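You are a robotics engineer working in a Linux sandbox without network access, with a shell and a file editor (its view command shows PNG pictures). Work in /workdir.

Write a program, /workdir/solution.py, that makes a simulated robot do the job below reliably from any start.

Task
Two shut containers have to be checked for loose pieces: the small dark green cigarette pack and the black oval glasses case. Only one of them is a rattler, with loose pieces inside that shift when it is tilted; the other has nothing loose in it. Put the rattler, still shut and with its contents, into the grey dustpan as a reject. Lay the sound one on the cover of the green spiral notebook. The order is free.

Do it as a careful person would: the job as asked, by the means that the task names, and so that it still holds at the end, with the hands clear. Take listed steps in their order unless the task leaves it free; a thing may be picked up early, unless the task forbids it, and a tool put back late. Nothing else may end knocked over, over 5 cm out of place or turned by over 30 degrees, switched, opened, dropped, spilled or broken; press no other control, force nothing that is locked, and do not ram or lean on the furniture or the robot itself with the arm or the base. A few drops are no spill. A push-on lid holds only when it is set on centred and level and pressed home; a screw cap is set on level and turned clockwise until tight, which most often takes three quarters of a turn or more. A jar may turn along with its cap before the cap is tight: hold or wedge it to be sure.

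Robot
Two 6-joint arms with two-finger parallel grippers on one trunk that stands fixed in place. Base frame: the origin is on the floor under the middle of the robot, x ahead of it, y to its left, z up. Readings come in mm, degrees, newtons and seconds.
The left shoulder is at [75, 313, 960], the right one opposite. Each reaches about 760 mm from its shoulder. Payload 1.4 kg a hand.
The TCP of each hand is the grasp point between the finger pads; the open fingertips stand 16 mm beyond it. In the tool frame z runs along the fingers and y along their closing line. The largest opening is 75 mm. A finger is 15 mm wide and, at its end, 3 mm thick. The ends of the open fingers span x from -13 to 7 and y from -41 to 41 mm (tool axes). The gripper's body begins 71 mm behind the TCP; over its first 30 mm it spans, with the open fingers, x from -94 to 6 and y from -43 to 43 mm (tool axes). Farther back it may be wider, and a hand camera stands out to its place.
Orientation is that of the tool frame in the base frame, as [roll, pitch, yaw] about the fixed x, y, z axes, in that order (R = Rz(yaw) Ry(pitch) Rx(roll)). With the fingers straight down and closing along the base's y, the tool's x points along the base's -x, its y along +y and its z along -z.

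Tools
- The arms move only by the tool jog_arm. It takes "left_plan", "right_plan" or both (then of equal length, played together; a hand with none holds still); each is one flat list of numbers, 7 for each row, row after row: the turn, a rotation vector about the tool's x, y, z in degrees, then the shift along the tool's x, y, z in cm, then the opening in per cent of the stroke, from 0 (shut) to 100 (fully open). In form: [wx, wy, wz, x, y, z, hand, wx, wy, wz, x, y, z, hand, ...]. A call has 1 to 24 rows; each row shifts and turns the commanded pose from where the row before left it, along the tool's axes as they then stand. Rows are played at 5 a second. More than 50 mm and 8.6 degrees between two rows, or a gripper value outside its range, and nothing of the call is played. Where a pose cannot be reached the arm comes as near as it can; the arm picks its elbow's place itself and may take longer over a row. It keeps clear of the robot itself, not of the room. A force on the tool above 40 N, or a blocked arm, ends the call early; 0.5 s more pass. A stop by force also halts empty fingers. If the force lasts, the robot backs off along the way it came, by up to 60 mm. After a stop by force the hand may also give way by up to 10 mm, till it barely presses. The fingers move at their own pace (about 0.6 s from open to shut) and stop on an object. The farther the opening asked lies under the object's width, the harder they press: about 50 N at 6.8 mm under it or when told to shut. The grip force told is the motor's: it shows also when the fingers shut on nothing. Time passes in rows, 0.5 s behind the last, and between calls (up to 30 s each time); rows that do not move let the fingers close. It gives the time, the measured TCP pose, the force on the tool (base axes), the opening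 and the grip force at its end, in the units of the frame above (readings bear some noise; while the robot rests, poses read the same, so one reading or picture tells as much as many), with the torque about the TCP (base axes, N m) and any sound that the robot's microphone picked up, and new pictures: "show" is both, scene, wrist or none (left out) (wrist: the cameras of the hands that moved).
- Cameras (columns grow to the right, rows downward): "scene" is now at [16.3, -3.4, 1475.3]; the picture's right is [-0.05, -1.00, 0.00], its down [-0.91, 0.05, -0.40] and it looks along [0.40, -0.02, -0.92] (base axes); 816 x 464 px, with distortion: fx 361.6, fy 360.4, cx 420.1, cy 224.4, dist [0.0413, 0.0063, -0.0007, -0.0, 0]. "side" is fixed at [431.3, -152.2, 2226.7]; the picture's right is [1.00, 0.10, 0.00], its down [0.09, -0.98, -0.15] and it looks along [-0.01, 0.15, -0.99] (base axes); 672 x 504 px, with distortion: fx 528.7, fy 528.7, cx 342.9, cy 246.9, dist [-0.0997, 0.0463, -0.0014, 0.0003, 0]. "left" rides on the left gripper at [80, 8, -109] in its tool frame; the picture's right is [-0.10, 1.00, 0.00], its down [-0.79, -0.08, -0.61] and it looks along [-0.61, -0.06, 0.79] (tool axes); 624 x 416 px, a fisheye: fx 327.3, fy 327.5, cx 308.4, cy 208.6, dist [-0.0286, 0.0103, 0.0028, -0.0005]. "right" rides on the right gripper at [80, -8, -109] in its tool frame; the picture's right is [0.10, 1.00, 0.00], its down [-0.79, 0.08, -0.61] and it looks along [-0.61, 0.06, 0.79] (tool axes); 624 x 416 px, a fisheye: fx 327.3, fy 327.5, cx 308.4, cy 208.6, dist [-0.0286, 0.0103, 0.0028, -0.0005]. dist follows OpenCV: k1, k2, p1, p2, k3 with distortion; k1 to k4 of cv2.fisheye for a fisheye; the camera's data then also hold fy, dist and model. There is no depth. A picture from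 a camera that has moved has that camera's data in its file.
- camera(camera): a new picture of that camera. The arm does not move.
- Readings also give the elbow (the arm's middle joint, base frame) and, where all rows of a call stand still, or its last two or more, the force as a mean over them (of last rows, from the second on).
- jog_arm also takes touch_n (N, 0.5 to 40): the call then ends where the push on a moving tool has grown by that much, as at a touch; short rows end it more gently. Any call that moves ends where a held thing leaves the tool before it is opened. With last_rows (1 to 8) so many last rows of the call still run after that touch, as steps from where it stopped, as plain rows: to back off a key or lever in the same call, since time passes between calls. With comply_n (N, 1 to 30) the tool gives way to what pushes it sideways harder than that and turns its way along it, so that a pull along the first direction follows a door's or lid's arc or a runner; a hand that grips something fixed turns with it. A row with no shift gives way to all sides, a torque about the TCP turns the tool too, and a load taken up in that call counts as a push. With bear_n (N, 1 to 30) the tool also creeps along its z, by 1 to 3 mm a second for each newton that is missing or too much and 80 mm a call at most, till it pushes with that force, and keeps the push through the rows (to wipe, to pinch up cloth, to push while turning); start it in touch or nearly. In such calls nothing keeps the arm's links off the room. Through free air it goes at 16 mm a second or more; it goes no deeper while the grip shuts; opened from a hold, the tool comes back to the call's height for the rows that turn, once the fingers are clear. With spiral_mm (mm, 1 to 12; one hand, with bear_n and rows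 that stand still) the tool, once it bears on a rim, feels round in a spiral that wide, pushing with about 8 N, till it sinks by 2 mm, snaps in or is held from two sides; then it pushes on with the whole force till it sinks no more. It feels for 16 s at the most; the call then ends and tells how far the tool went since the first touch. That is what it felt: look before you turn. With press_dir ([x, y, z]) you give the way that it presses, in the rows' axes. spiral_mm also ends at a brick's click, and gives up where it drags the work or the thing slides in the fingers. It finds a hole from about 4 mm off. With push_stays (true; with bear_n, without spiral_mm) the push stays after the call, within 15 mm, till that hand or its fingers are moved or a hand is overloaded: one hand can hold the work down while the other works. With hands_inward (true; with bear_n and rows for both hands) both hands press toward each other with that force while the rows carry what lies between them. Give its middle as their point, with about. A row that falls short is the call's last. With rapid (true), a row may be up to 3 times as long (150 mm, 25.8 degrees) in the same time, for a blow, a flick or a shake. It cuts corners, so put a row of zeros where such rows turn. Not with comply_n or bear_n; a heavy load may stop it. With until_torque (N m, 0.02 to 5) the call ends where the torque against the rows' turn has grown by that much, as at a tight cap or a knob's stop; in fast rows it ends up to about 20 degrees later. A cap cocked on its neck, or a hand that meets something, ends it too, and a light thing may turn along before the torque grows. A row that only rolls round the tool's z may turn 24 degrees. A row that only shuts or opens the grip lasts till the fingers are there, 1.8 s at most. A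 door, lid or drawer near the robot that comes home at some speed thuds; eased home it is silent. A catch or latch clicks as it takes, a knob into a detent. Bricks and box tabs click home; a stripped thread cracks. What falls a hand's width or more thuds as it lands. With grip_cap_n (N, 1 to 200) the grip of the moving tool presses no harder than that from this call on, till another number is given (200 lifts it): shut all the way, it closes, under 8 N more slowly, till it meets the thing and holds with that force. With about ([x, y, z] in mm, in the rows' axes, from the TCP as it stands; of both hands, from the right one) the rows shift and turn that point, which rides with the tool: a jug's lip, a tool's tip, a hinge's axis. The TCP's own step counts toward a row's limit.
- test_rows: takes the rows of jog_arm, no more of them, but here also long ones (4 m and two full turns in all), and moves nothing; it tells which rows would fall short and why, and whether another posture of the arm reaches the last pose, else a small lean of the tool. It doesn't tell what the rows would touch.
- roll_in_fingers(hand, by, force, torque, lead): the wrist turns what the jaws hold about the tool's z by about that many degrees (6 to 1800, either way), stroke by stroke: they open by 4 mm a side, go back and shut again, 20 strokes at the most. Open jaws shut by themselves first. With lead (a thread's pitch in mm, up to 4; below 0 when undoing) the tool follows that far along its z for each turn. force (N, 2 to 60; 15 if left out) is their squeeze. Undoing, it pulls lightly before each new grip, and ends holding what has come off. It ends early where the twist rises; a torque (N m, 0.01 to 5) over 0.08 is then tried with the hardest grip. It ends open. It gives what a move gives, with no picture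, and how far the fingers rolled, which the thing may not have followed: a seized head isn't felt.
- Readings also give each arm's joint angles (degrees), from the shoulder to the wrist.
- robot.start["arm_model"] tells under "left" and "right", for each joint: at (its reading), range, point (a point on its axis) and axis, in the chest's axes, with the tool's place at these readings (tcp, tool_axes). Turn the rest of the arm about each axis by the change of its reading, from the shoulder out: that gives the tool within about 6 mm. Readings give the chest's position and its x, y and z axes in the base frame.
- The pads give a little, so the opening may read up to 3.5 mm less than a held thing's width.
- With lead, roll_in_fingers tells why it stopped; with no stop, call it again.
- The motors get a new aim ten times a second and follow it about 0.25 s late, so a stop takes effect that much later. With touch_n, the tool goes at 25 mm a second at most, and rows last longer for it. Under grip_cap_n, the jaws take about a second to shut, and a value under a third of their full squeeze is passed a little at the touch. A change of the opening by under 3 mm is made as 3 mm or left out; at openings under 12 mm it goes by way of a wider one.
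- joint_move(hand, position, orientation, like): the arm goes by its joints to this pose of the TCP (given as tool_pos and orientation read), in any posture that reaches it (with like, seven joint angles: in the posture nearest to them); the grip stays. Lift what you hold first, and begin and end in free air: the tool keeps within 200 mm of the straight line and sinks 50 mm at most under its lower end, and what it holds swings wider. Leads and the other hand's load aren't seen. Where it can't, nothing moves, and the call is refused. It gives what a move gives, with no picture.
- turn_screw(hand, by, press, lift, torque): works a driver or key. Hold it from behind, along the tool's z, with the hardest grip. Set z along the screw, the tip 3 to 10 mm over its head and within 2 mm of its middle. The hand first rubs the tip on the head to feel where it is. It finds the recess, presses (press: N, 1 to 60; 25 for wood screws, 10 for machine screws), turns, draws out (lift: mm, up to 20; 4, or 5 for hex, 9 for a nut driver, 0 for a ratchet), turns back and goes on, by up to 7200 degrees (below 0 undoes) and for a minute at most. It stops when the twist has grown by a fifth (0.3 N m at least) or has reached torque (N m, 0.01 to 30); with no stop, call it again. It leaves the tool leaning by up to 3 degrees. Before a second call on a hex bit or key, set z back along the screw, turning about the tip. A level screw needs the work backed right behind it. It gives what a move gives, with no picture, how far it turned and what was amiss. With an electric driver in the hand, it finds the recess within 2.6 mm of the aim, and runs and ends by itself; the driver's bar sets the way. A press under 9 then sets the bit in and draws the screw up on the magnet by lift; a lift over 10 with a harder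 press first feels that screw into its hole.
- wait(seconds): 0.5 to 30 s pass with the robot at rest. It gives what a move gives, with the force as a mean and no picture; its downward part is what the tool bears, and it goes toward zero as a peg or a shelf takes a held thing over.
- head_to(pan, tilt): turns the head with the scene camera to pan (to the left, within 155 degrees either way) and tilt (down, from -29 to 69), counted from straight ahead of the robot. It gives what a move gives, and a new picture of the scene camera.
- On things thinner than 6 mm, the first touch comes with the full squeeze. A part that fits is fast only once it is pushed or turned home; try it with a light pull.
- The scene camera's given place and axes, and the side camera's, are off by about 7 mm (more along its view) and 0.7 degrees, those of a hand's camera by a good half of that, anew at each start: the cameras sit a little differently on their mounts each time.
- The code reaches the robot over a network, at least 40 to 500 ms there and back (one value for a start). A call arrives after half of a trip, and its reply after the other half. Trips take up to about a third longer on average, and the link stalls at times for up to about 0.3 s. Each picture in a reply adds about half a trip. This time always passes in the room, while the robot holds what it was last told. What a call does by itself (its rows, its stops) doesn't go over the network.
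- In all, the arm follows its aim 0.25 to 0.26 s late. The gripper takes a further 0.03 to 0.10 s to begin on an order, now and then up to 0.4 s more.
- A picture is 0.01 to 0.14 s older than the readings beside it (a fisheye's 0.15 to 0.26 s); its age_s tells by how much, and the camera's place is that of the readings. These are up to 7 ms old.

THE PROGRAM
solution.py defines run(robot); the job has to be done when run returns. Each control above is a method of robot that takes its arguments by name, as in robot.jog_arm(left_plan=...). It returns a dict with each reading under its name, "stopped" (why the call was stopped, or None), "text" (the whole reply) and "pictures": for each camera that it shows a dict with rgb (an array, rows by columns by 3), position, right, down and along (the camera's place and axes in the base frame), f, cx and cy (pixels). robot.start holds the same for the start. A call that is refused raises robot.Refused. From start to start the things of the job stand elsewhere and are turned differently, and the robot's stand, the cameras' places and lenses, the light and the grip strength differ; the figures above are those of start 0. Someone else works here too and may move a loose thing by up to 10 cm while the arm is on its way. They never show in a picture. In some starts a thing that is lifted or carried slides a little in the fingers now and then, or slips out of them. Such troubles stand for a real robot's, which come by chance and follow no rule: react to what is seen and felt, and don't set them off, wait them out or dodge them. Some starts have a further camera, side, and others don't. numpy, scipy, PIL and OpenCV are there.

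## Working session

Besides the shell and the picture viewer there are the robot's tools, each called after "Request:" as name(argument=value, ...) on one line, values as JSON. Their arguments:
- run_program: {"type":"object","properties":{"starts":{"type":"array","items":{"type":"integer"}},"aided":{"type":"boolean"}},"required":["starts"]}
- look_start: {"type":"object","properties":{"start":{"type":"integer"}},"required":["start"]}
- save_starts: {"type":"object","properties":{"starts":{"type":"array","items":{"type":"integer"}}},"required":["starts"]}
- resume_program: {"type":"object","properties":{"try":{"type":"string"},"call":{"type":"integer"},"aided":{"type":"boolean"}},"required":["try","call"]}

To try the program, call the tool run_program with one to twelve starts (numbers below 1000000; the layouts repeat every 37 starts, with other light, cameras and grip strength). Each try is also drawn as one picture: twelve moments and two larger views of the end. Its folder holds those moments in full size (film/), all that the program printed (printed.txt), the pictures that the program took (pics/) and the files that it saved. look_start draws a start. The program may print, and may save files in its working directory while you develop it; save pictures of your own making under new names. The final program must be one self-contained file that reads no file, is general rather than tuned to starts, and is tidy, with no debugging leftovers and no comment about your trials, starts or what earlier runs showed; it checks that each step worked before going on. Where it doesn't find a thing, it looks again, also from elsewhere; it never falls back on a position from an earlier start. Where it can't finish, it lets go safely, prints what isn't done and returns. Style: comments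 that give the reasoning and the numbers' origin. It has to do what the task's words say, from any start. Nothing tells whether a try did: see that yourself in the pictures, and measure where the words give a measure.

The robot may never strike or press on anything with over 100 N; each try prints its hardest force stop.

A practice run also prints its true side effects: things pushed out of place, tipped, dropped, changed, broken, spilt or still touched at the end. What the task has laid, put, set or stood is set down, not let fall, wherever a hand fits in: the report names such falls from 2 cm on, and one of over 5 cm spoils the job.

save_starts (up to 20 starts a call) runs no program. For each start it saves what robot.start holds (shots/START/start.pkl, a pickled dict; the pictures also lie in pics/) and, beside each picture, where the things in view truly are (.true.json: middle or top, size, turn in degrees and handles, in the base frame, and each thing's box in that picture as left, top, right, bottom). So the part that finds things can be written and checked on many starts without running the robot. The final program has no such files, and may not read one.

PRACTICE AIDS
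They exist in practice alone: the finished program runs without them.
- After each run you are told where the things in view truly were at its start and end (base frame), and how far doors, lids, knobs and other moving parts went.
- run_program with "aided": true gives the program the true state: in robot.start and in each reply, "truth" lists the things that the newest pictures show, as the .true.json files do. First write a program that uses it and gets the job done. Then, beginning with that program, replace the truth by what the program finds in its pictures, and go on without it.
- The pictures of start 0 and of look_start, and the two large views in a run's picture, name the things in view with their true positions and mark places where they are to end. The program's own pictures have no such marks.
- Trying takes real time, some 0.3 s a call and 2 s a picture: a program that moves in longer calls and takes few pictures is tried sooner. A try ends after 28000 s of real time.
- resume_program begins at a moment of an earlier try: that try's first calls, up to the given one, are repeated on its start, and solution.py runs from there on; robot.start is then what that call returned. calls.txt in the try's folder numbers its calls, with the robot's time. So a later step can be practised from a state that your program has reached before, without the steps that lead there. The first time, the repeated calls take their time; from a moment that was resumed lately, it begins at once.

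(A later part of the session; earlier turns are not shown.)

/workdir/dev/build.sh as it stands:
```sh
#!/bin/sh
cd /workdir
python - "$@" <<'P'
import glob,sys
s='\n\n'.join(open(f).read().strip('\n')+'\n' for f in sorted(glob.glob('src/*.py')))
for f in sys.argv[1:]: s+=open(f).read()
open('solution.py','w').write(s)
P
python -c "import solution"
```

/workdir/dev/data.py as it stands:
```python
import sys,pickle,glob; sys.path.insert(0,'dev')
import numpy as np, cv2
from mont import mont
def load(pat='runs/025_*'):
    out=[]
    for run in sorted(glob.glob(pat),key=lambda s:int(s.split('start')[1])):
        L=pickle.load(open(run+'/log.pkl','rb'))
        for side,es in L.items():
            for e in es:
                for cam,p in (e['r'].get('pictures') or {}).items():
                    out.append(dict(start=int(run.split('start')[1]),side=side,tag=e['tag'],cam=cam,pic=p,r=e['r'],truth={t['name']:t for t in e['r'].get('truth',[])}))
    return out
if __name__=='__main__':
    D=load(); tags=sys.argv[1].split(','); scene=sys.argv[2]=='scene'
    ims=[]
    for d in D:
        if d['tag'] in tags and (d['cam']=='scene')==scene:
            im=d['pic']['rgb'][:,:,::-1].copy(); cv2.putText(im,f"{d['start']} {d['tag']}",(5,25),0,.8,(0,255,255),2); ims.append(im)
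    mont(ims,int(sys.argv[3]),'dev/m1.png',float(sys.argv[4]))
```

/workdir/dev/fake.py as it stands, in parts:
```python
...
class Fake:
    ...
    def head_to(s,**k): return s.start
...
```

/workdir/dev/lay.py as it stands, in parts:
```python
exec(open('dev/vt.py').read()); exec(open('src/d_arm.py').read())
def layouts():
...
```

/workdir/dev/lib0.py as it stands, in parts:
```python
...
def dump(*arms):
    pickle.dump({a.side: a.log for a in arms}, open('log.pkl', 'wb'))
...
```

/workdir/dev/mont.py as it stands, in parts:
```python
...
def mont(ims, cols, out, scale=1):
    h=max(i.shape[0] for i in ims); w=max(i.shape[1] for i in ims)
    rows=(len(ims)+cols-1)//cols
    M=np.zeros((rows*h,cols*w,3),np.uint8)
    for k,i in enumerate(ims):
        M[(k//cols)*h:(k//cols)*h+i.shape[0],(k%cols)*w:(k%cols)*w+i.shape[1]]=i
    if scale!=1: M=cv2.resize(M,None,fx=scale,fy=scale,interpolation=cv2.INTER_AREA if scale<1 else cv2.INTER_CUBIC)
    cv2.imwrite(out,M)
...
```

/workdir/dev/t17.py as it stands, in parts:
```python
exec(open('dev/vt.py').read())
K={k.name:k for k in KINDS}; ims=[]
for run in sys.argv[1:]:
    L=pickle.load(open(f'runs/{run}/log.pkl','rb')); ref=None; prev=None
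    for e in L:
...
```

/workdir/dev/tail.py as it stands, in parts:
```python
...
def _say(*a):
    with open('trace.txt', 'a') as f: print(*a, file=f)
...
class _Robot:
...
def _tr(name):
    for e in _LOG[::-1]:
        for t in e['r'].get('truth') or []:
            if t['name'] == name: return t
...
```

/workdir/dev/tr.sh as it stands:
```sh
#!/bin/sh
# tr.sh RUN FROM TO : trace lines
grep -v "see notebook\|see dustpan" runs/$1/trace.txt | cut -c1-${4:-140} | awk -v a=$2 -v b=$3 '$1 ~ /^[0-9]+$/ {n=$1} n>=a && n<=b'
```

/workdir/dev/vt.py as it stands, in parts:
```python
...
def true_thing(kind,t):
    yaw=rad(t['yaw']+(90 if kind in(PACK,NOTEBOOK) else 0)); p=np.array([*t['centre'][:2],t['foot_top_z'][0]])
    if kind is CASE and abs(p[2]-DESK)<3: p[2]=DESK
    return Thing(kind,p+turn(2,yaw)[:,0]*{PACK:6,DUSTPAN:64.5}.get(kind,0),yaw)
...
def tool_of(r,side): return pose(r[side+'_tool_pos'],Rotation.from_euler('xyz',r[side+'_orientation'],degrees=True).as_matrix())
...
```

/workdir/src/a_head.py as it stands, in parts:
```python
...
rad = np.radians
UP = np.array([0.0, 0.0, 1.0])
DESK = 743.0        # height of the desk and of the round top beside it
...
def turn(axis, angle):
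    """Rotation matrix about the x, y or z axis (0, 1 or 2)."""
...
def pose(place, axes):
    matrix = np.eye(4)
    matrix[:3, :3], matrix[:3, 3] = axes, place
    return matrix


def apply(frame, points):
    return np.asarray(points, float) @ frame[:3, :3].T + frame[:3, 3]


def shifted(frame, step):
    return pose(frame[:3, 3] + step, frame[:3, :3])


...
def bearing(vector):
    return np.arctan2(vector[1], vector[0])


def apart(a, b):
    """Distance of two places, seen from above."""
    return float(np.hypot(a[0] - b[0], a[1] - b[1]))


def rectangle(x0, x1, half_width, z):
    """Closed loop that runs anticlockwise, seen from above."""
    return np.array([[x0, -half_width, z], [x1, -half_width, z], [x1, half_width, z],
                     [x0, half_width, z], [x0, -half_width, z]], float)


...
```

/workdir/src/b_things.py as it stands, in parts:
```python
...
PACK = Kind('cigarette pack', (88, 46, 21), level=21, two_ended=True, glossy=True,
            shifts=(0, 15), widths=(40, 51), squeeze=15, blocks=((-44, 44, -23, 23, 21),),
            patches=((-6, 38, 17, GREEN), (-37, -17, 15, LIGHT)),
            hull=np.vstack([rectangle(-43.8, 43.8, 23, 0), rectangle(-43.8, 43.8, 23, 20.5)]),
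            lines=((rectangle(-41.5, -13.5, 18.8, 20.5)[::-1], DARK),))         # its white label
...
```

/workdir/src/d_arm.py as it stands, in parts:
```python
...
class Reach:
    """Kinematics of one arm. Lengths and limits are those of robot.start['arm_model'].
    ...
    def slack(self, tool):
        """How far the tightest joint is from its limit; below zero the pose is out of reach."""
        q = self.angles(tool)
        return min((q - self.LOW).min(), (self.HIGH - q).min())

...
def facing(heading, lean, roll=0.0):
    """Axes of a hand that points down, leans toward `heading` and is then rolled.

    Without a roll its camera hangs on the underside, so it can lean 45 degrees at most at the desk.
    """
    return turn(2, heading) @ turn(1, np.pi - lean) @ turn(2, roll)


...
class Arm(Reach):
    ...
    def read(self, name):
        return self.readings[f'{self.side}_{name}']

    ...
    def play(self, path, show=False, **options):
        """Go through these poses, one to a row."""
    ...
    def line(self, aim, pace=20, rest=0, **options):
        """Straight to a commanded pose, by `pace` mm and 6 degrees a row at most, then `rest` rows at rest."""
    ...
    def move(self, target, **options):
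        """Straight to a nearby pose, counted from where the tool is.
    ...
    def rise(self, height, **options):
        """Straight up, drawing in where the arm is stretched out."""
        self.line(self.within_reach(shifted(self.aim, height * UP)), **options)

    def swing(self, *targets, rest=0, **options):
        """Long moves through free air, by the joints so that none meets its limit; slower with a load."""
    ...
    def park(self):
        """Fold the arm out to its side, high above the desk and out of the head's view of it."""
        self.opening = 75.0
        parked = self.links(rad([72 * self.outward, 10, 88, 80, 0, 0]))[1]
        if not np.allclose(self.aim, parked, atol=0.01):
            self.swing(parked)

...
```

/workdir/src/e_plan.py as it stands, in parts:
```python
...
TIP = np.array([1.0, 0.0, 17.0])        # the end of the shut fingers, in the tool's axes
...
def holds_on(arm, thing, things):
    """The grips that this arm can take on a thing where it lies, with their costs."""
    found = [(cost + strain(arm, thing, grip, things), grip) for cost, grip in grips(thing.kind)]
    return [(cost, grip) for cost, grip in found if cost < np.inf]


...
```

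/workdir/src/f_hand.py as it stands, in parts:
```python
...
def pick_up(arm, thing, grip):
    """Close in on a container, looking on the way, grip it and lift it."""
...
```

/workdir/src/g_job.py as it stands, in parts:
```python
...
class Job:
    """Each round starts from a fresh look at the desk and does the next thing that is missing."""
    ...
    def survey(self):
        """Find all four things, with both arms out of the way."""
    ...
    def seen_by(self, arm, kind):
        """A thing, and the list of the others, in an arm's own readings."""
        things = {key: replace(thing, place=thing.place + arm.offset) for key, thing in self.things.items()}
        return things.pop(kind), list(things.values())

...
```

View /workdir/dev/m1.png

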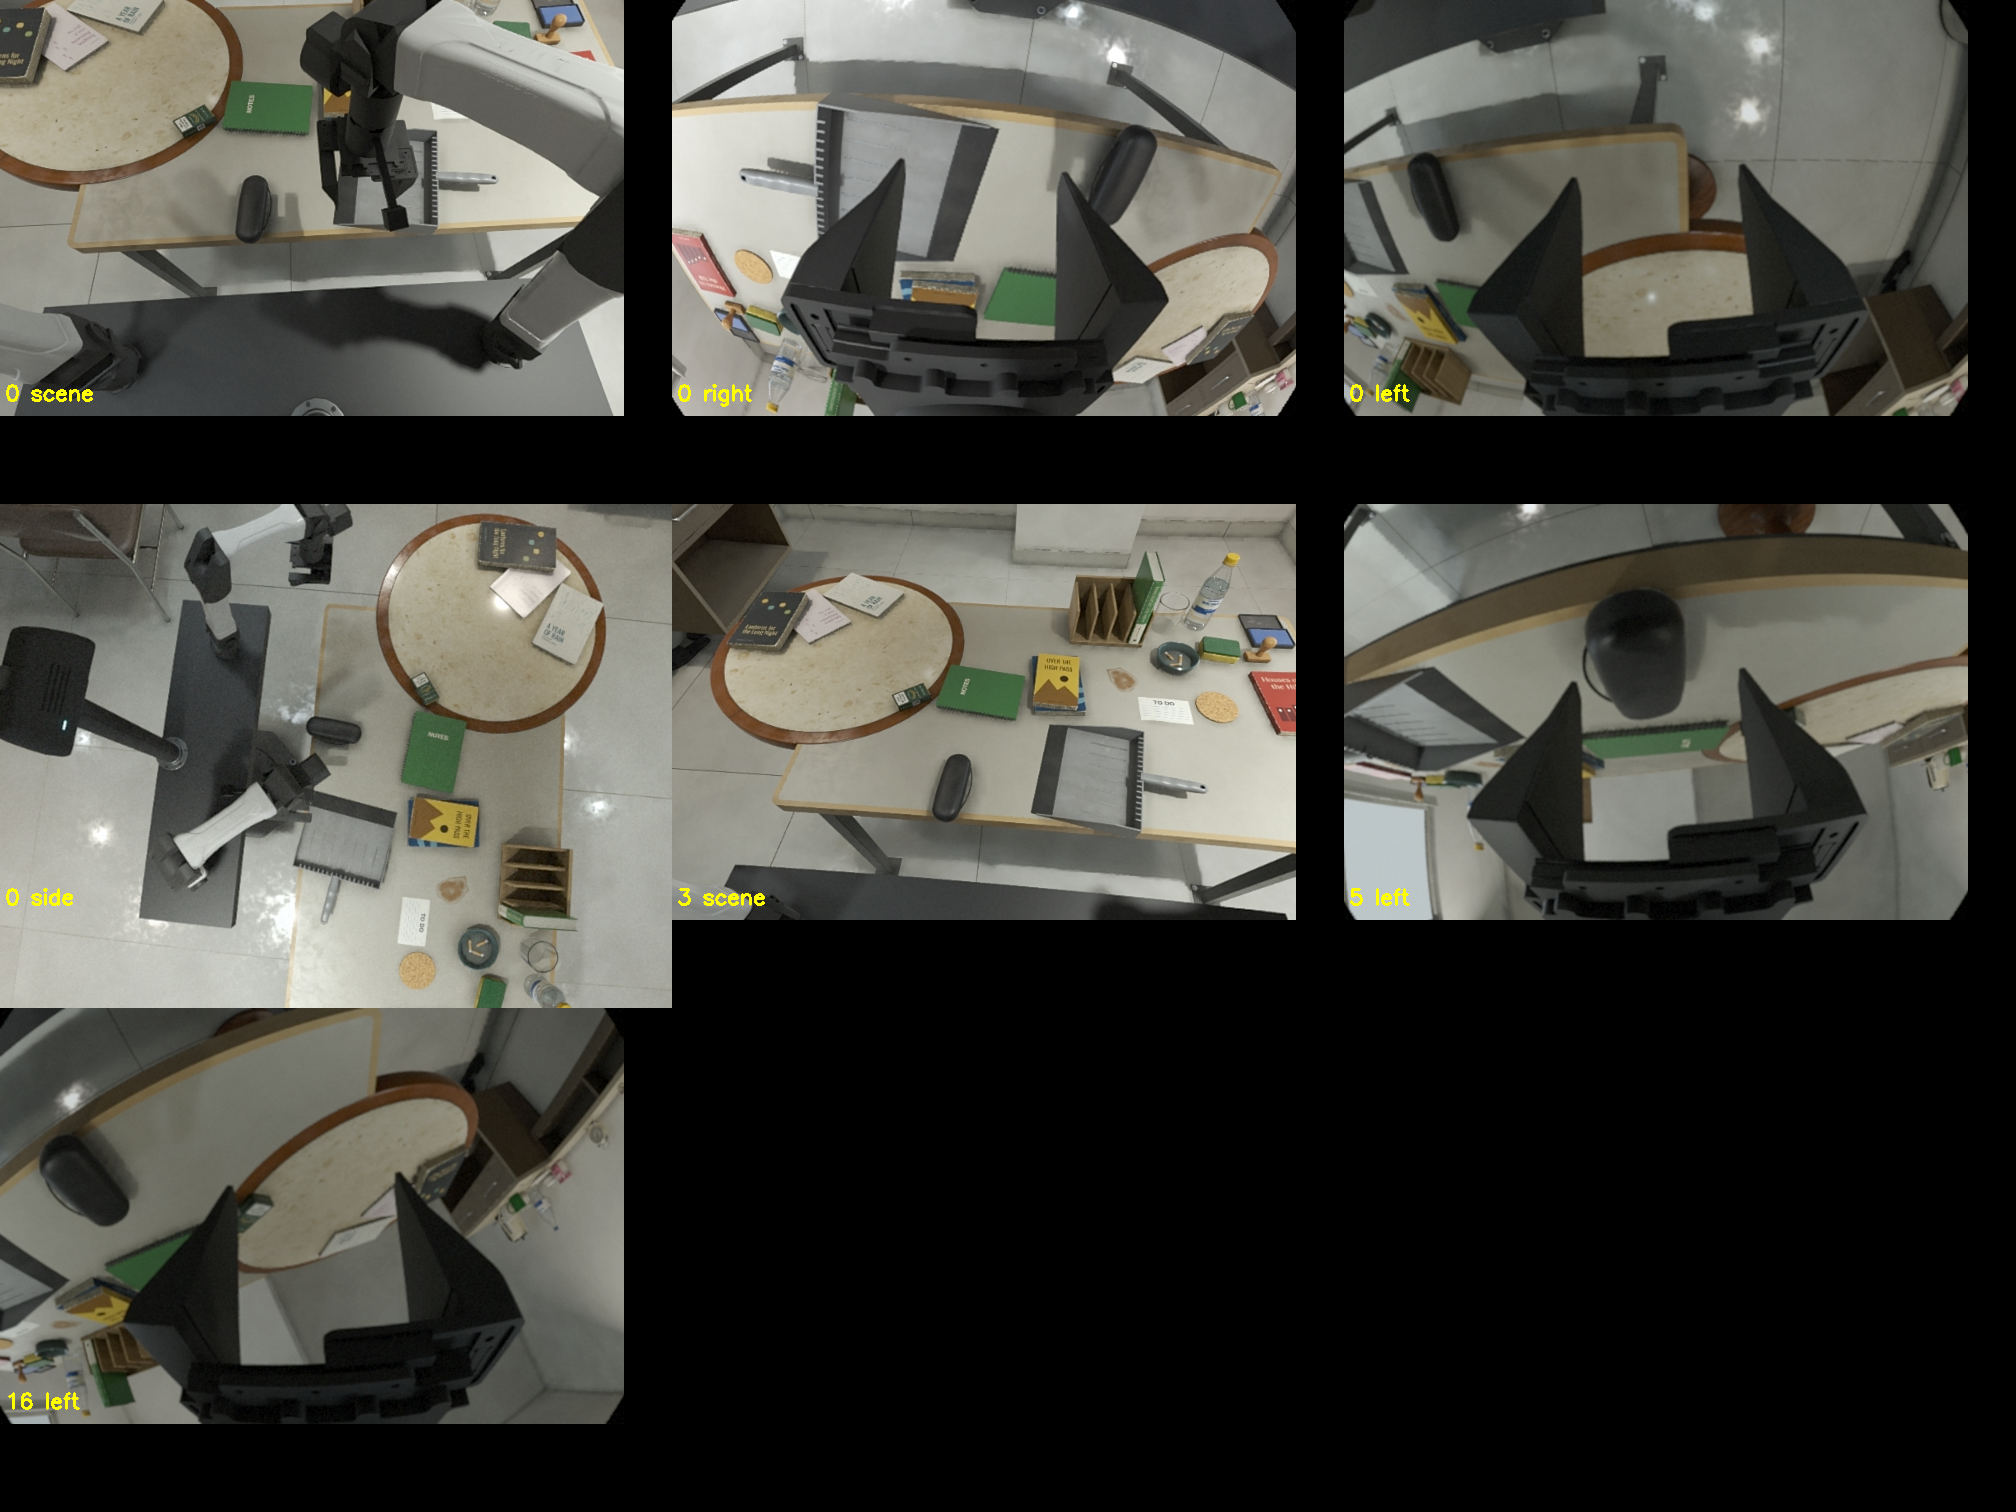

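```bash
cd /workdir; dev/tr.sh 033_start16 28 62 | grep -v "see case" | cut -c1-120
```

```text
29 l t54.8 n8 at[513 515 849] err[-2 -1 3] e81 F[-6 -4 -0] w75.0 g0 T[582 526 753] t0  
   see pack [579 523 741] -174 q0.95 s1.00 [0.3 -1.7] TRUE [582 526 753] 97.0 t0
30 l t56.6 n4 at[554 523 817] err[-1 3 5] e66 F[-8 -3 1] w75.0 g0 T[582 526 753] t0  
   see pack [579 522 741] -174 q0.99 s1.00 [0.2 -1.8] TRUE [582 526 753] 97.0 t0
31 l t58.2 n3 at[566 520 785] err[-2 1 5] e60 F[-6 -2 1] w75.0 g0 T[582 526 753] t0  
   see pack [580 523 741] -174 q0.99 s1.00 [0.6 -2.4] TRUE [582 526 753] 97.0 t0
32 l t59.9 n4 at[582 524 762] err[-0 2 6] e52 F[-13 -6 1] w75.0 g0 T[582 526 753] t0  
33 l t63.2 n3 at[583 524 762] err[1 2 6] e52 F[-1 0 1] w45.5 g12 T[582 526 754] t0  
34 l t64.6 n4 at[578 522 839] err[-4 -0 -13] e41 F[3 2 -2] w45.5 g12 T[577 524 828] t2  
35 l t67.0 n8 at[429 262 846] err[-1 2 -3] e115 F[5 0 -0] w45.5 g12 T[429 262 835] t6  
   held [-6.2 -0.0 26.1] False TRUE dz 22 t6
36 l t72.4 n23 at[425 261 850] err[-5 1 0] e116 F[-4 2 0] w45.5 g11 T[425 261 838] t11  
   held [-6.2 -0.0 26.1] False TRUE dz 22 t11
37 l t77.2 n20 at[426 262 850] err[-4 2 1] e116 F[-4 1 1] w45.5 g12 T[426 261 838] t12  
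   check [0.000] 0 True
38 l t80.1 n6 at[370 148 844] err[-2 1 -3] e124 F[3 -3 -1] w45.2 g12 T[372 147 830] t15  
   held [4.6 -0.9 26.2] False TRUE dz 25 t15
   goals moved False
40 l t81.7 n3 at[364 147 795] err[1 1 3] e131 F[1 1 2] w45.2 g11 T[366 146 782] t16  
   goals moved False
== lower pack [366 147 741] -180
42 l t82.8 n1 at[359 148 784] err[-1 1 2] e132 F[1 0 1] w45.2 g12 T[361 147 771] t15  
43 l t83.7 n1 at[363 146 778] err[1 -1 4] e132 F[1 -0 4] w45.5 g12 T[365 145 765] t14  
44 l t84.5 n1 at[364 147 771] err[4 -2 6] e132 F[-1 0 4] w45.5 g12 T[364 145 759] t6  
45 l t85.4 n1 at[365 147 764] err[8 -3 9] e133 F[0 -2 7] w45.5 g11 T[364 144 754] t1  
46 l t86.3 n1 at[365 146 762] err[12 -5 15] e133 F[-4 2 11] w45.5 g12 T[364 144 753] t0  
47 l t87.1 n1 at[367 145 755] err[13 -6 18] e133 F[-3 1 15] w45.5 g12 T[365 143 754] t1  
48 l t88.0 n1 at[367 146 755] err[19 -9 26] e133 F[-7 1 21] w45.5 g12 T[365 143 754] t1  
49 l t88.8 n1 at[366 146 752] err[18 -8 33] e133 F[-11 2 30] w45.5 g12 T[365 143 754] t1  
50 l t89.7 n1 at[367 146 755] err[19 -9 23] e133 F[-4 -2 16] w45.5 g12 T[365 143 754] t0  
  -> -11.99
51 l t90.9 n2 at[367 133 756] err[19 -21 25] e133 F[-6 -4 18] w74.5 g0 T[365 143 753] t0  
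52 l t92.8 n6 at[343 154 827] err[-5 -0 -4] e129 F[-1 1 -3] w75.0 g0 T[365 143 753] t0  
== survey
53 l t95.4 n10 at[145 567 1003] err[-2 -1 -0] e88 F[-1 -4 -2] w75.0 g0 T[365 143 753] t0  
   see pack [367 151 743] 179 q0.97 s1.00 [0.0 0.0] TRUE [365 143 753] 91.0 t0
   plan right lean 45 shift 0 pack [717 -258 745] 176
== pick_up pack [367 151 743] 179
55 r t104.4 n19 at[318 116 840] err[40 -35 10] e78 F[-1 -5 1] w75.0 g0 T[365 143 753] t0  
   see pack [357 153 756] 179 q1.00 s1.00 [-2.7 0.3] TRUE [365 143 753] 91.0 t0
56 r t105.5 n4 at[319 117 840] err[45 -69 32] e77 F[-2 -6 1] w75.0 g0 T[365 143 753] t0  
   see pack [357 153 756] 179 q1.00 s1.00 [-2.3 0.3] TRUE [365 143 753] 91.0 t0
57 r t107.3 n4 at[338 149 794] err[46 -73 31] e79 F[-2 -1 2] w75.0 g0 T[365 143 753] t0  
   see pack [352 154 755] 179 q0.45 s1.00 [-2.9 1.2] TRUE [365 143 753] 91.0 t0
!! pick_up the right hand does not see the cigarette pack where it was
== recover
58 r t109.0 n4 at[344 153 850] err[52 -68 13] e70 F[-1 -2 -2] w75.0 g0 T[365 143 753] t0  
== survey
59 r t112.5 n22 at[414 -516 1030] err[267 52 26] e46 F[9 -2 2] w75.0 g0 T[365 143 753] t0  
   see pack [367 151 743] 179 q0.95 s1.00 [0.0 0.0] TRUE [365 143 753] 91.0 t0
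   plan right lean 45 shift 0 pack [707 -256 758] 176
== pick_up pack [357 153 756] 179
61 r t118.1 n19 at[427 -508 1030] err[159 -661 187] e44 F[-3 1 -2] w75.0 g0 T[365 143 753] t0  
   see pack [357 153 756] 179 q0.00 s0.00 [0.0 0.0] TRUE [365 143 753] 91.0 t0
!! pick_up the right hand does not see the cigarette pack where it was
== recover
== survey
62 r t119.2 n19 at[428 -516 1027] err[281 51 24] e43 F[-3 2 -1] w75.0 g0 T[365 143 753] t0  
   see pack [367 151 743] 179 q0.96 s1.00 [0.0 0.0] TRUE [365 143 753] 91.0 t0
   plan right lean 45 shift 0 pack [707 -256 758] 176
== pick_up pack [357 153 756] 179
```

```bash
cd /workdir; dev/tr.sh 033_start21 1 70 | grep -v "see case\|== recover\|== survey" | cut -c1-120 | head -90
```

```text
1 l t2.1 n7 at[146 566 1004] err[-1 -2 0] e88 F[-2 -6 -3] w75.0 g0   
2 r t5.0 n12 at[146 -570 1000] err[-1 -3 -4] e88 F[2 -4 2] w75.0 g0   
   see pack [779 388 743] -53 q0.96 s1.00 [0.0 0.0] TRUE [790 406 753] -144.0 t0
== pull_in pack [779 388 743] -53
4 l t10.8 n13 at[782 427 840] err[2 2 5] e44 F[-7 -1 2] w0.0 g39 T[790 406 753] t0  
   see pack [793 401 753] -53 q0.89 s0.91 [-0.6 1.2] TRUE [790 406 753] -144.0 t0
5 l t14.8 n15 at[786 335 810] err[-1 2 5] e42 F[-4 0 2] w0.0 g39 T[790 406 753] t0  
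   see pack [793 396 749] -52 q0.72 s0.61 [-3.0 0.9] TRUE [790 406 753] -144.0 t0
6 l t16.7 n5 at[786 329 765] err[1 2 7] e38 F[5 -0 -1] w0.0 g38 T[790 406 753] t0  
7 l t17.9 n3 at[775 340 761] err[6 -11 5] e43 F[10 -1 -3] w0.0 g39 T[790 406 753] t0  
8 l t19.1 n3 at[760 363 761] err[7 -11 4] e46 F[-2 -1 -1] w0.0 g39 T[790 406 753] t0  
9 l t21.0 n7 at[750 373 864] err[-3 -1 -14] e44 F[12 -0 -4] w0.0 g39 T[790 406 753] t0  
10 l t24.4 n14 at[145 572 1005] err[-2 5 2] e87 F[2 4 2] w75.0 g0 T[790 406 753] t0  
   see pack [779 388 743] -53 q0.97 s1.00 [0.0 0.0] TRUE [790 406 753] -144.0 t0
== pull_in pack [793 400 753] -53
12 l t30.4 n15 at[786 329 848] err[-1 -4 2] e44 F[-8 0 1] w0.0 g42 T[790 406 753] t0  
   see pack [793 398 749] -52 q0.80 s0.58 [-2.8 0.5] TRUE [790 406 753] -144.0 t0
13 l t34.3 n15 at[768 461 805] err[-1 -2 4] e42 F[-8 -3 3] w0.0 g42 T[790 406 753] t0  
   see pack [792 401 752] -54 q0.88 s0.68 [-0.7 1.3] TRUE [790 406 753] -144.0 t0
14 l t36.1 n5 at[766 463 767] err[0 -2 6] e40 F[-16 -5 6] w0.0 g42 T[790 406 753] t0  
15 l t37.3 n3 at[760 448 762] err[2 10 1] e44 F[10 4 -3] w0.0 g42 T[790 406 753] t0  
16 l t38.4 n3 at[750 420 762] err[2 9 0] e46 F[12 3 -3] w0.0 g42 T[796 396 753] t0  
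17 l t40.4 n7 at[746 415 866] err[-2 3 -16] e43 F[0 0 -3] w0.0 g43 T[796 396 753] t0  
18 l t43.4 n12 at[152 570 1001] err[5 2 -3] e88 F[2 4 0] w75.0 g0 T[796 396 753] t0  
   see pack [785 378 743] -51 q0.95 s1.00 [0.0 0.0] TRUE [796 396 753] -141.0 t0
== pull_in pack [799 389 749] -51
20 l t49.3 n15 at[793 315 845] err[1 -5 3] e45 F[-9 1 2] w0.0 g41 T[796 396 753] t0  
   see pack [789 394 763] -53 q0.73 s0.48 [-0.6 -0.7] TRUE [796 396 753] -141.0 t0
21 l t50.6 n2 at[792 332 816] err[1 -1 3] e42 F[-9 -0 2] w0.0 g40 T[796 396 753] t0  
   see pack [797 391 754] -49 q0.66 s0.69 [-1.5 -1.0] TRUE [796 396 753] -141.0 t0
22 l t52.4 n5 at[792 331 768] err[1 -0 5] e37 F[-18 1 6] w0.0 g41 T[796 396 753] t0  
23 l t53.5 n3 at[780 344 761] err[2 -8 -3] e37 F[-6 -1 1] w0.0 g41 T[796 396 753] t0  
24 l t54.9 n4 at[758 366 763] err[2 -7 -3] e41 F[15 -0 -5] w0.0 g41 T[796 396 753] t0  
25 l t56.8 n7 at[750 370 870] err[-1 -4 -15] e38 F[-9 1 -1] w0.0 g41 T[796 396 753] t0  
26 l t60.2 n14 at[145 566 1001] err[-2 -1 -3] e89 F[1 2 1] w75.0 g0 T[796 396 753] t0  
   see pack [785 378 743] -51 q0.94 s1.00 [0.0 0.0] TRUE [796 396 753] -141.0 t0
== pull_in pack [789 394 763] -51
28 l t66.3 n15 at[792 329 858] err[-1 -4 3] e43 F[6 -1 0] w0.0 g38 T[796 396 753] t0  
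   see pack [800 390 754] -50 q0.91 s0.77 [-1.6 -0.8] TRUE [796 396 753] -141.0 t0
29 l t67.5 n2 at[791 324 797] err[-2 2 -7] e42 F[-8 1 2] w0.0 g38 T[796 396 753] t0  
   see pack [797 386 751] -50 q0.83 s0.59 [-2.7 0.4] TRUE [796 396 753] -141.0 t0
30 l t69.1 n4 at[792 317 775] err[0 0 5] e38 F[-11 0 4] w0.0 g37 T[796 396 753] t0  
31 l t70.5 n4 at[775 335 762] err[2 -6 -2] e45 F[13 -1 -4] w0.0 g37 T[796 396 753] t0  
32 l t71.6 n3 at[759 358 762] err[3 -6 -3] e47 F[5 -1 -2] w0.0 g38 T[796 396 753] t0  
33 l t73.6 n7 at[754 361 873] err[-3 -3 -13] e47 F[5 -0 -2] w0.0 g38 T[796 396 753] t0  
34 l t77.2 n15 at[145 568 1004] err[-2 1 -0] e88 F[2 4 2] w74.8 g0 T[796 396 753] t0  
   see pack [785 378 743] -51 q0.94 s1.00 [0.0 0.0] TRUE [796 396 753] -141.0 t0
== pull_in pack [800 390 754] -51
36 l t83.1 n15 at[794 320 854] err[2 -0 8] e44 F[2 -1 1] w0.0 g41 T[796 396 753] t0  
   see pack [799 388 749] -49 q0.80 s0.66 [-3.1 0.5] TRUE [796 396 753] -141.0 t0
37 l t84.4 n2 at[794 322 806] err[3 2 6] e42 F[-14 2 5] w0.0 g40 T[796 396 753] t0  
   see pack [800 386 757] -50 q0.89 s0.60 [-2.7 1.1] TRUE [796 396 753] -141.0 t0
38 l t86.1 n4 at[791 318 768] err[1 2 5] e39 F[0 0 -0] w0.0 g41 T[796 396 753] t0  
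39 l t87.3 n3 at[777 336 762] err[1 -6 -4] e44 F[13 -1 -4] w0.0 g40 T[796 396 753] t0  
40 l t88.4 n3 at[762 357 763] err[2 -8 -4] e45 F[12 -2 -6] w0.0 g41 T[796 396 753] t0  
41 l t90.4 n7 at[757 363 873] err[-2 -2 -14] e43 F[-2 -1 -3] w0.0 g41 T[796 396 753] t0  
42 l t93.9 n15 at[146 566 1003] err[-0 -2 -1] e88 F[3 5 2] w75.0 g0 T[796 396 753] t0  
   see pack [785 378 743] -51 q0.95 s1.00 [0.0 0.0] TRUE [796 396 753] -141.0 t0
== pull_in pack [799 388 749] -51
44 l t99.2 n12 at[777 453 849] err[2 -1 7] e45 F[3 1 1] w0.0 g41 T[796 396 753] t0  
   see pack [799 392 754] -51 q0.88 s0.69 [-0.4 1.4] TRUE [796 396 753] -141.0 t0
45 l t100.5 n2 at[775 455 814] err[0 -2 9] e43 F[-10 -4 2] w0.0 g40 T[796 396 753] t0  
   see pack [798 392 752] -51 q0.81 s0.68 [-0.7 1.3] TRUE [796 396 753] -141.0 t0
46 l t102.3 n5 at[775 458 762] err[1 -2 6] e37 F[-1 -1 0] w0.0 g41 T[796 396 753] t0  
47 l t103.7 n4 at[766 440 761] err[2 8 1] e43 F[11 4 -4] w0.0 g40 T[796 396 753] t0  
48 l t104.8 n3 at[756 414 762] err[3 9 0] e46 F[8 3 -2] w0.0 g40 T[802 388 753] t0  
49 l t106.8 n7 at[750 406 866] err[-3 2 -15] e47 F[1 0 -2] w0.0 g40 T[803 387 753] t0  
50 l t110.0 n12 at[148 572 1004] err[1 4 -0] e87 F[1 1 1] w74.8 g0 T[803 387 753] t0  
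   see pack [792 369 743] -49 q0.90 s1.00 [0.0 0.0] TRUE [803 387 753] -140.0 t0
== pull_in pack [805 383 754] -49
52 l t115.9 n15 at[788 331 854] err[0 2 6] e43 F[-10 1 2] w0.0 g42 T[803 387 753] t0  
   see pack [806 380 751] -48 q0.90 s0.87 [-2.8 0.1] TRUE [803 387 753] -140.0 t0
53 l t117.2 n2 at[788 332 813] err[1 6 11] e45 F[1 0 1] w0.0 g42 T[803 387 753] t0  
   see pack [805 377 751] -48 q0.77 s0.86 [-2.5 0.7] TRUE [803 387 753] -140.0 t0
54 l t119.4 n6 at[787 321 760] err[1 2 8] e38 F[-17 1 7] w0.0 g42 T[803 387 753] t0  
55 l t120.8 n4 at[780 337 761] err[6 -13 5] e43 F[15 -1 -6] w0.0 g42 T[803 387 753] t0  
56 l t122.0 n3 at[770 362 761] err[8 -14 4] e45 F[-0 -2 0] w0.0 g42 T[803 387 753] t0  
57 l t124.0 n7 at[759 372 859] err[-2 -4 -18] e49 F[0 0 -3] w0.0 g42 T[803 387 753] t0  
58 l t127.3 n14 at[150 568 1004] err[3 0 -0] e88 F[1 3 2] w74.8 g0 T[803 387 753] t0  
   see pack [791 369 743] -49 q0.93 s1.00 [0.0 0.0] TRUE [803 387 753] -140.0 t0
== pull_in pack [806 380 751] -49
60 l t133.2 n15 at[789 321 852] err[1 -5 9] e43 F[-18 1 3] w0.0 g38 T[803 387 753] t0  
   see pack [807 380 750] -48 q0.78 s0.72 [-3.2 0.7] TRUE [803 387 753] -140.0 t0
61 l t137.0 n15 at[776 437 810] err[2 -2 8] e41 F[-13 -4 4] w0.0 g38 T[803 387 753] t0  
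   see pack [804 382 751] -50 q0.87 s0.71 [-0.5 1.2] TRUE [803 387 753] -140.0 t0
62 l t138.9 n5 at[770 442 761] err[-0 -3 5] e39 F[-15 -5 6] w0.0 g39 T[803 387 753] t0  
63 l t140.3 n4 at[768 425 762] err[3 11 2] e44 F[14 5 -5] w0.0 g38 T[803 387 753] t0  
64 l t141.4 n3 at[761 398 761] err[2 12 0] e47 F[-7 0 1] w0.0 g38 T[810 377 753] t0  
65 l t143.4 n7 at[759 386 867] err[0 0 -14] e45 F[7 2 -3] w0.0 g38 T[814 373 753] t0  
66 l t146.7 n13 at[151 566 1002] err[4 -1 -2] e88 F[0 -1 -1] w74.5 g0 T[814 373 753] t0  
```

```bash
cd /workdir; cat > dev/t18.py <<'E'
# plot strokes: t18.py RUN...
exec(open('dev/vt.py').read()); exec(open('src/d_arm.py').read())
ims=[]
for run in sys.argv[1:]:
    L=pickle.load(open(f'runs/{run}/log.pkl','rb')); groups=[]; last=-9
    for e in L:
        if e['ph']=='pull_in' and 'side' in e:
            if e['n']!=last+1: groups.append([])
            groups[-1].append(e); last=e['n']
    for g in groups[:7]:
        im=np.full((300,300,3),255,np.uint8); c0=None; corr=np.zeros(3); rs=[]
        for k,e in enumerate(g):
            r=e['r']; t=[x for x in r.get('truth') or [] if x['name']==PACK.name]
            if not t: continue
            P=true_thing(PACK,t[0]); T=tool_of(r,e['side']); root=Reach(e['side']).root; rs.append(apart(P.place,root))
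            if c0 is None: c0=P.place; A=turn(2,-bearing(c0-root))
            px=lambda p:np.int32((((np.atleast_2d(p)-c0)@A.T)[:,[1,0]]*-1.5+[150,100]))
            tilt=np.eye(3)
            if e.get('sight'): corr=P.place-e['sight'][-1][1]; tl=e['sight'][-1][3]
            col=[(0,0,0),(0,0,0),(255,0,0),(0,160,0),(0,0,255),(200,0,200),(0,200,200),(99,99,99)][min(k,7)]
            cv2.polylines(im,[px(apply(P.frame,rectangle(-44,44,23,0)))],True,col)
            if T[2,3]<790:
                F=pose(T[:3,3]+corr,tl@T[:3,:3]); cv2.polylines(im,[px(apply(F,[[7,0,-60],[6,0,15],[0,0,17],[-6,0,13],[-13,0,6],[-25,0,-12],[-50,0,-55]]))],False,col)
        cv2.putText(im,'%s %d r%.0f>%.0f'%(run[9:],g[0]['n'],rs[0],rs[-1]),(3,15),0,.55,(0,0,0),1); ims.append(im)
mont(ims,6,'dev/m1.png')
E
python dev/t18.py 033_start21 033_start25 033_start18 031_start34 031_start19
```

```text
(no output)
```

View /workdir/dev/m1.png

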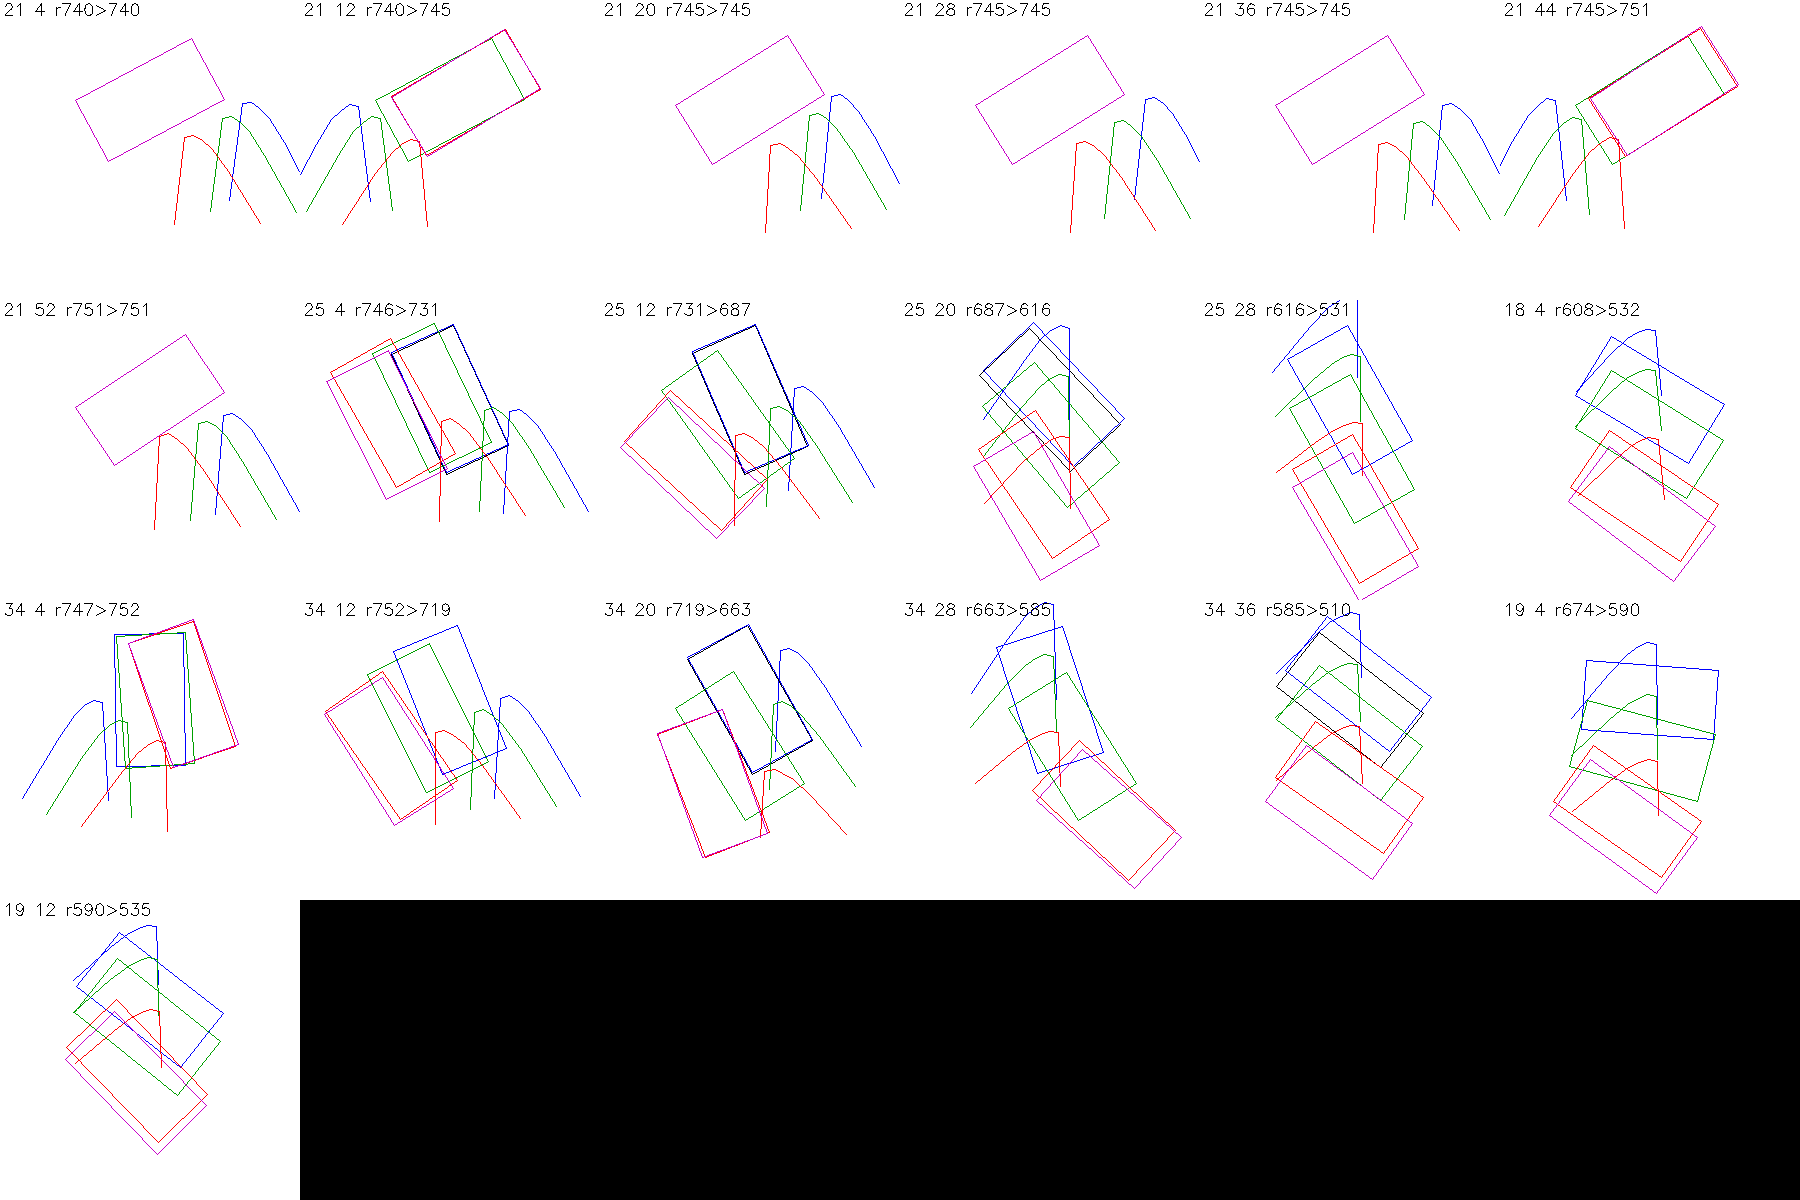

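```bash
cd /workdir
cat > dev/e19.py <<'E'


def run(robot):
    robot=_Robot(robot)
    try:
        J=Job(robot); arm=J.arms[0]; J.survey(); out=[]
        arm.swing(pose([450,200,900],facing(0,rad(20))))
        def row(a,b):
            s=np.linalg.inv(a)@b; return [float(v) for v in [*Rotation.from_matrix(s[:3,:3]).as_rotvec(degrees=True),*s[:3,3]/10,100]]
        for z in (765,830,890):
          for y in (400,100,-50):
            for h,l in ((0,0),(0,25),(0,45),(0,-40),(70,0),(70,40),(-90,0),(-90,40),(-45,40),(-110,45)):
                A=pose([430,y,z],facing(rad(h),rad(l))); B=shifted(A,[-330,0,0])
                if arm.slack(A)<0: continue
                try: t=robot.test_rows(left_plan=row(arm.aim,A)+row(A,B))['text']
                except robot.Refused as e: t='REF '+str(e)
                out.append((A,t))
        _pickle.dump(out,open('map.pkl','wb'))
        arm.park()
        # pack on its side, then on its back
        J.survey(); t,oth=J.seen_by(arm,PACK); g=min(holds_on(arm,t,oth),key=lambda x:x[0])[1]
        pick_up(arm,t,g)
        place=max(J.spots,key=lambda s:s[1]-apart(s[0],[430,280])/3)[0]+arm.offset
        arm.swing(pose(place+110*UP,facing(0,rad(15))))
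        T=pose(place+60*UP,turn(0,rad(65))@facing(0,rad(15))); arm.swing(T); arm.load=None; arm.line(shifted(T,-17*UP)); arm.opening=75; arm.play([arm.aim]*3,show=True); arm.rise(80)
        def looks():
            p=np.array(_tr(PACK.name)['centre']); p[2]=DESK
            for d,l in ((110,10),(50,10),(60,35)):
                ax=facing(0,rad(l)); arm.swing(pose(p+30*UP-d*ax[:,2],ax),rest=1,show=True)
            arm.park(); robot.head_to(pan=5,tilt=55); return p
        p=looks()
        ax=facing(0,rad(10)); arm.swing(pose(p+120*UP,ax)); arm.move(pose(p+48*UP,ax),pace=10)
        arm.line(shifted(arm.aim,[0,55,0]),pace=8); arm.rise(80); looks()
        # reach
        for el,lean,yaw in ((36,66,13),(33,68,13),(30,68,13)):
            for roll in (90,-90):
                arm.opening=0; Reach.LOW[2]=rad(el); best=None
                for r in np.arange(780,700,-1.):
                    tip=arm.root*[1,1,0]+[r,0,DESK+40]
                    for s in (1,-1):
                        ax=facing(rad(s*yaw),rad(lean),rad(roll)); T=pose(tip-ax@TIP,ax)
                        if best is None and arm.slack(T)>0: best=T; _say('reach',el,lean,yaw*s,roll,r)
                arm.swing(shifted(best,[-40,0,40])); arm.line(best,pace=10,show=True); arm.line(shifted(best,[-3,25,0]),pace=8); arm.line(shifted(best,[-40,40,0]),pace=8); arm.rise(50)
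    except Trouble as e: _say('TROUBLE',e)
    finally: _pickle.dump(_LOG, open('log.pkl', 'wb'))
E
dev/build.sh dev/tail.py dev/e19.py
```

```text
(no output)
```

Request:
run_program(starts=[4], aided=true)

```text
start 4: the program crashed; ended at 38 s after 71 calls; force stops 0; side effects: none; picture: runs/034_start4/film.png
truly, at the start (base frame, mm): cigarette pack middle [605.0, 359.0, 753.0], turned 8.0 degrees; dustpan middle [423.0, -318.0, 775.0], turned 90.0 degrees; glasses case middle [423.0, 198.0, 763.0], turned 177.0 degrees; notebook middle [530.0, 70.0, 749.0], turned 90.0 degrees; cigarette pack lid middle [599.0, 400.0, 756.0], turned to -0.0 degrees (shut 0.0, open 150.0); cover of the yellow paperback book middle [648.0, -112.0, 775.0], turned to -0.0 degrees (shut 0.0, open 180.0); front half of the yellow paperback book middle [648.0, -112.0, 772.0], turned to -0.0 degrees (shut 0.0, open 180.0)
truly, at the end (base frame, mm): cigarette pack middle [605.0, 359.0, 753.0], turned 8.0 degrees; dustpan middle [423.0, -318.0, 775.0], turned 90.0 degrees; glasses case middle [423.0, 198.0, 763.0], turned 177.0 degrees; notebook middle [530.0, 70.0, 749.0], turned 90.0 degrees
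truly, parts that move: cigarette pack lid turns from 0 (shut) to 150 (open) degrees: -0 at the start, -0 to -0 on the way, -0 at the end; cover of the yellow paperback book turns from 0 (shut) to 180 (open) degrees: -0 at the start, -0 to -0 on the way, -0 at the end; front half of the yellow paperback book turns from 0 (shut) to 180 (open) degrees: -0 at the start, -0 to -0 on the way, -0 at the end; cover of the blue paperback book turns from 0 (shut) to 180 (open) degrees: -0 at the start, -0 to -0 on the way, -0 at the end; front half of the blue paperback book turns from 0 (shut) to 180 (open) degrees: -0 at the start, -0 to -0 on the way, -0 at the end
Traceback (most recent call last):
  File "solution.py", line 1318, in run
    J.survey(); t,oth=J.seen_by(arm,PACK); g=min(holds_on(arm,t,oth),key=lambda x:x[0])[1]
                                             ~~~^^^^^^^^^^^^^^^^^^^^^^^^^^^^^^^^^^^^^^^
ValueError: min() iterable argument is empty
```

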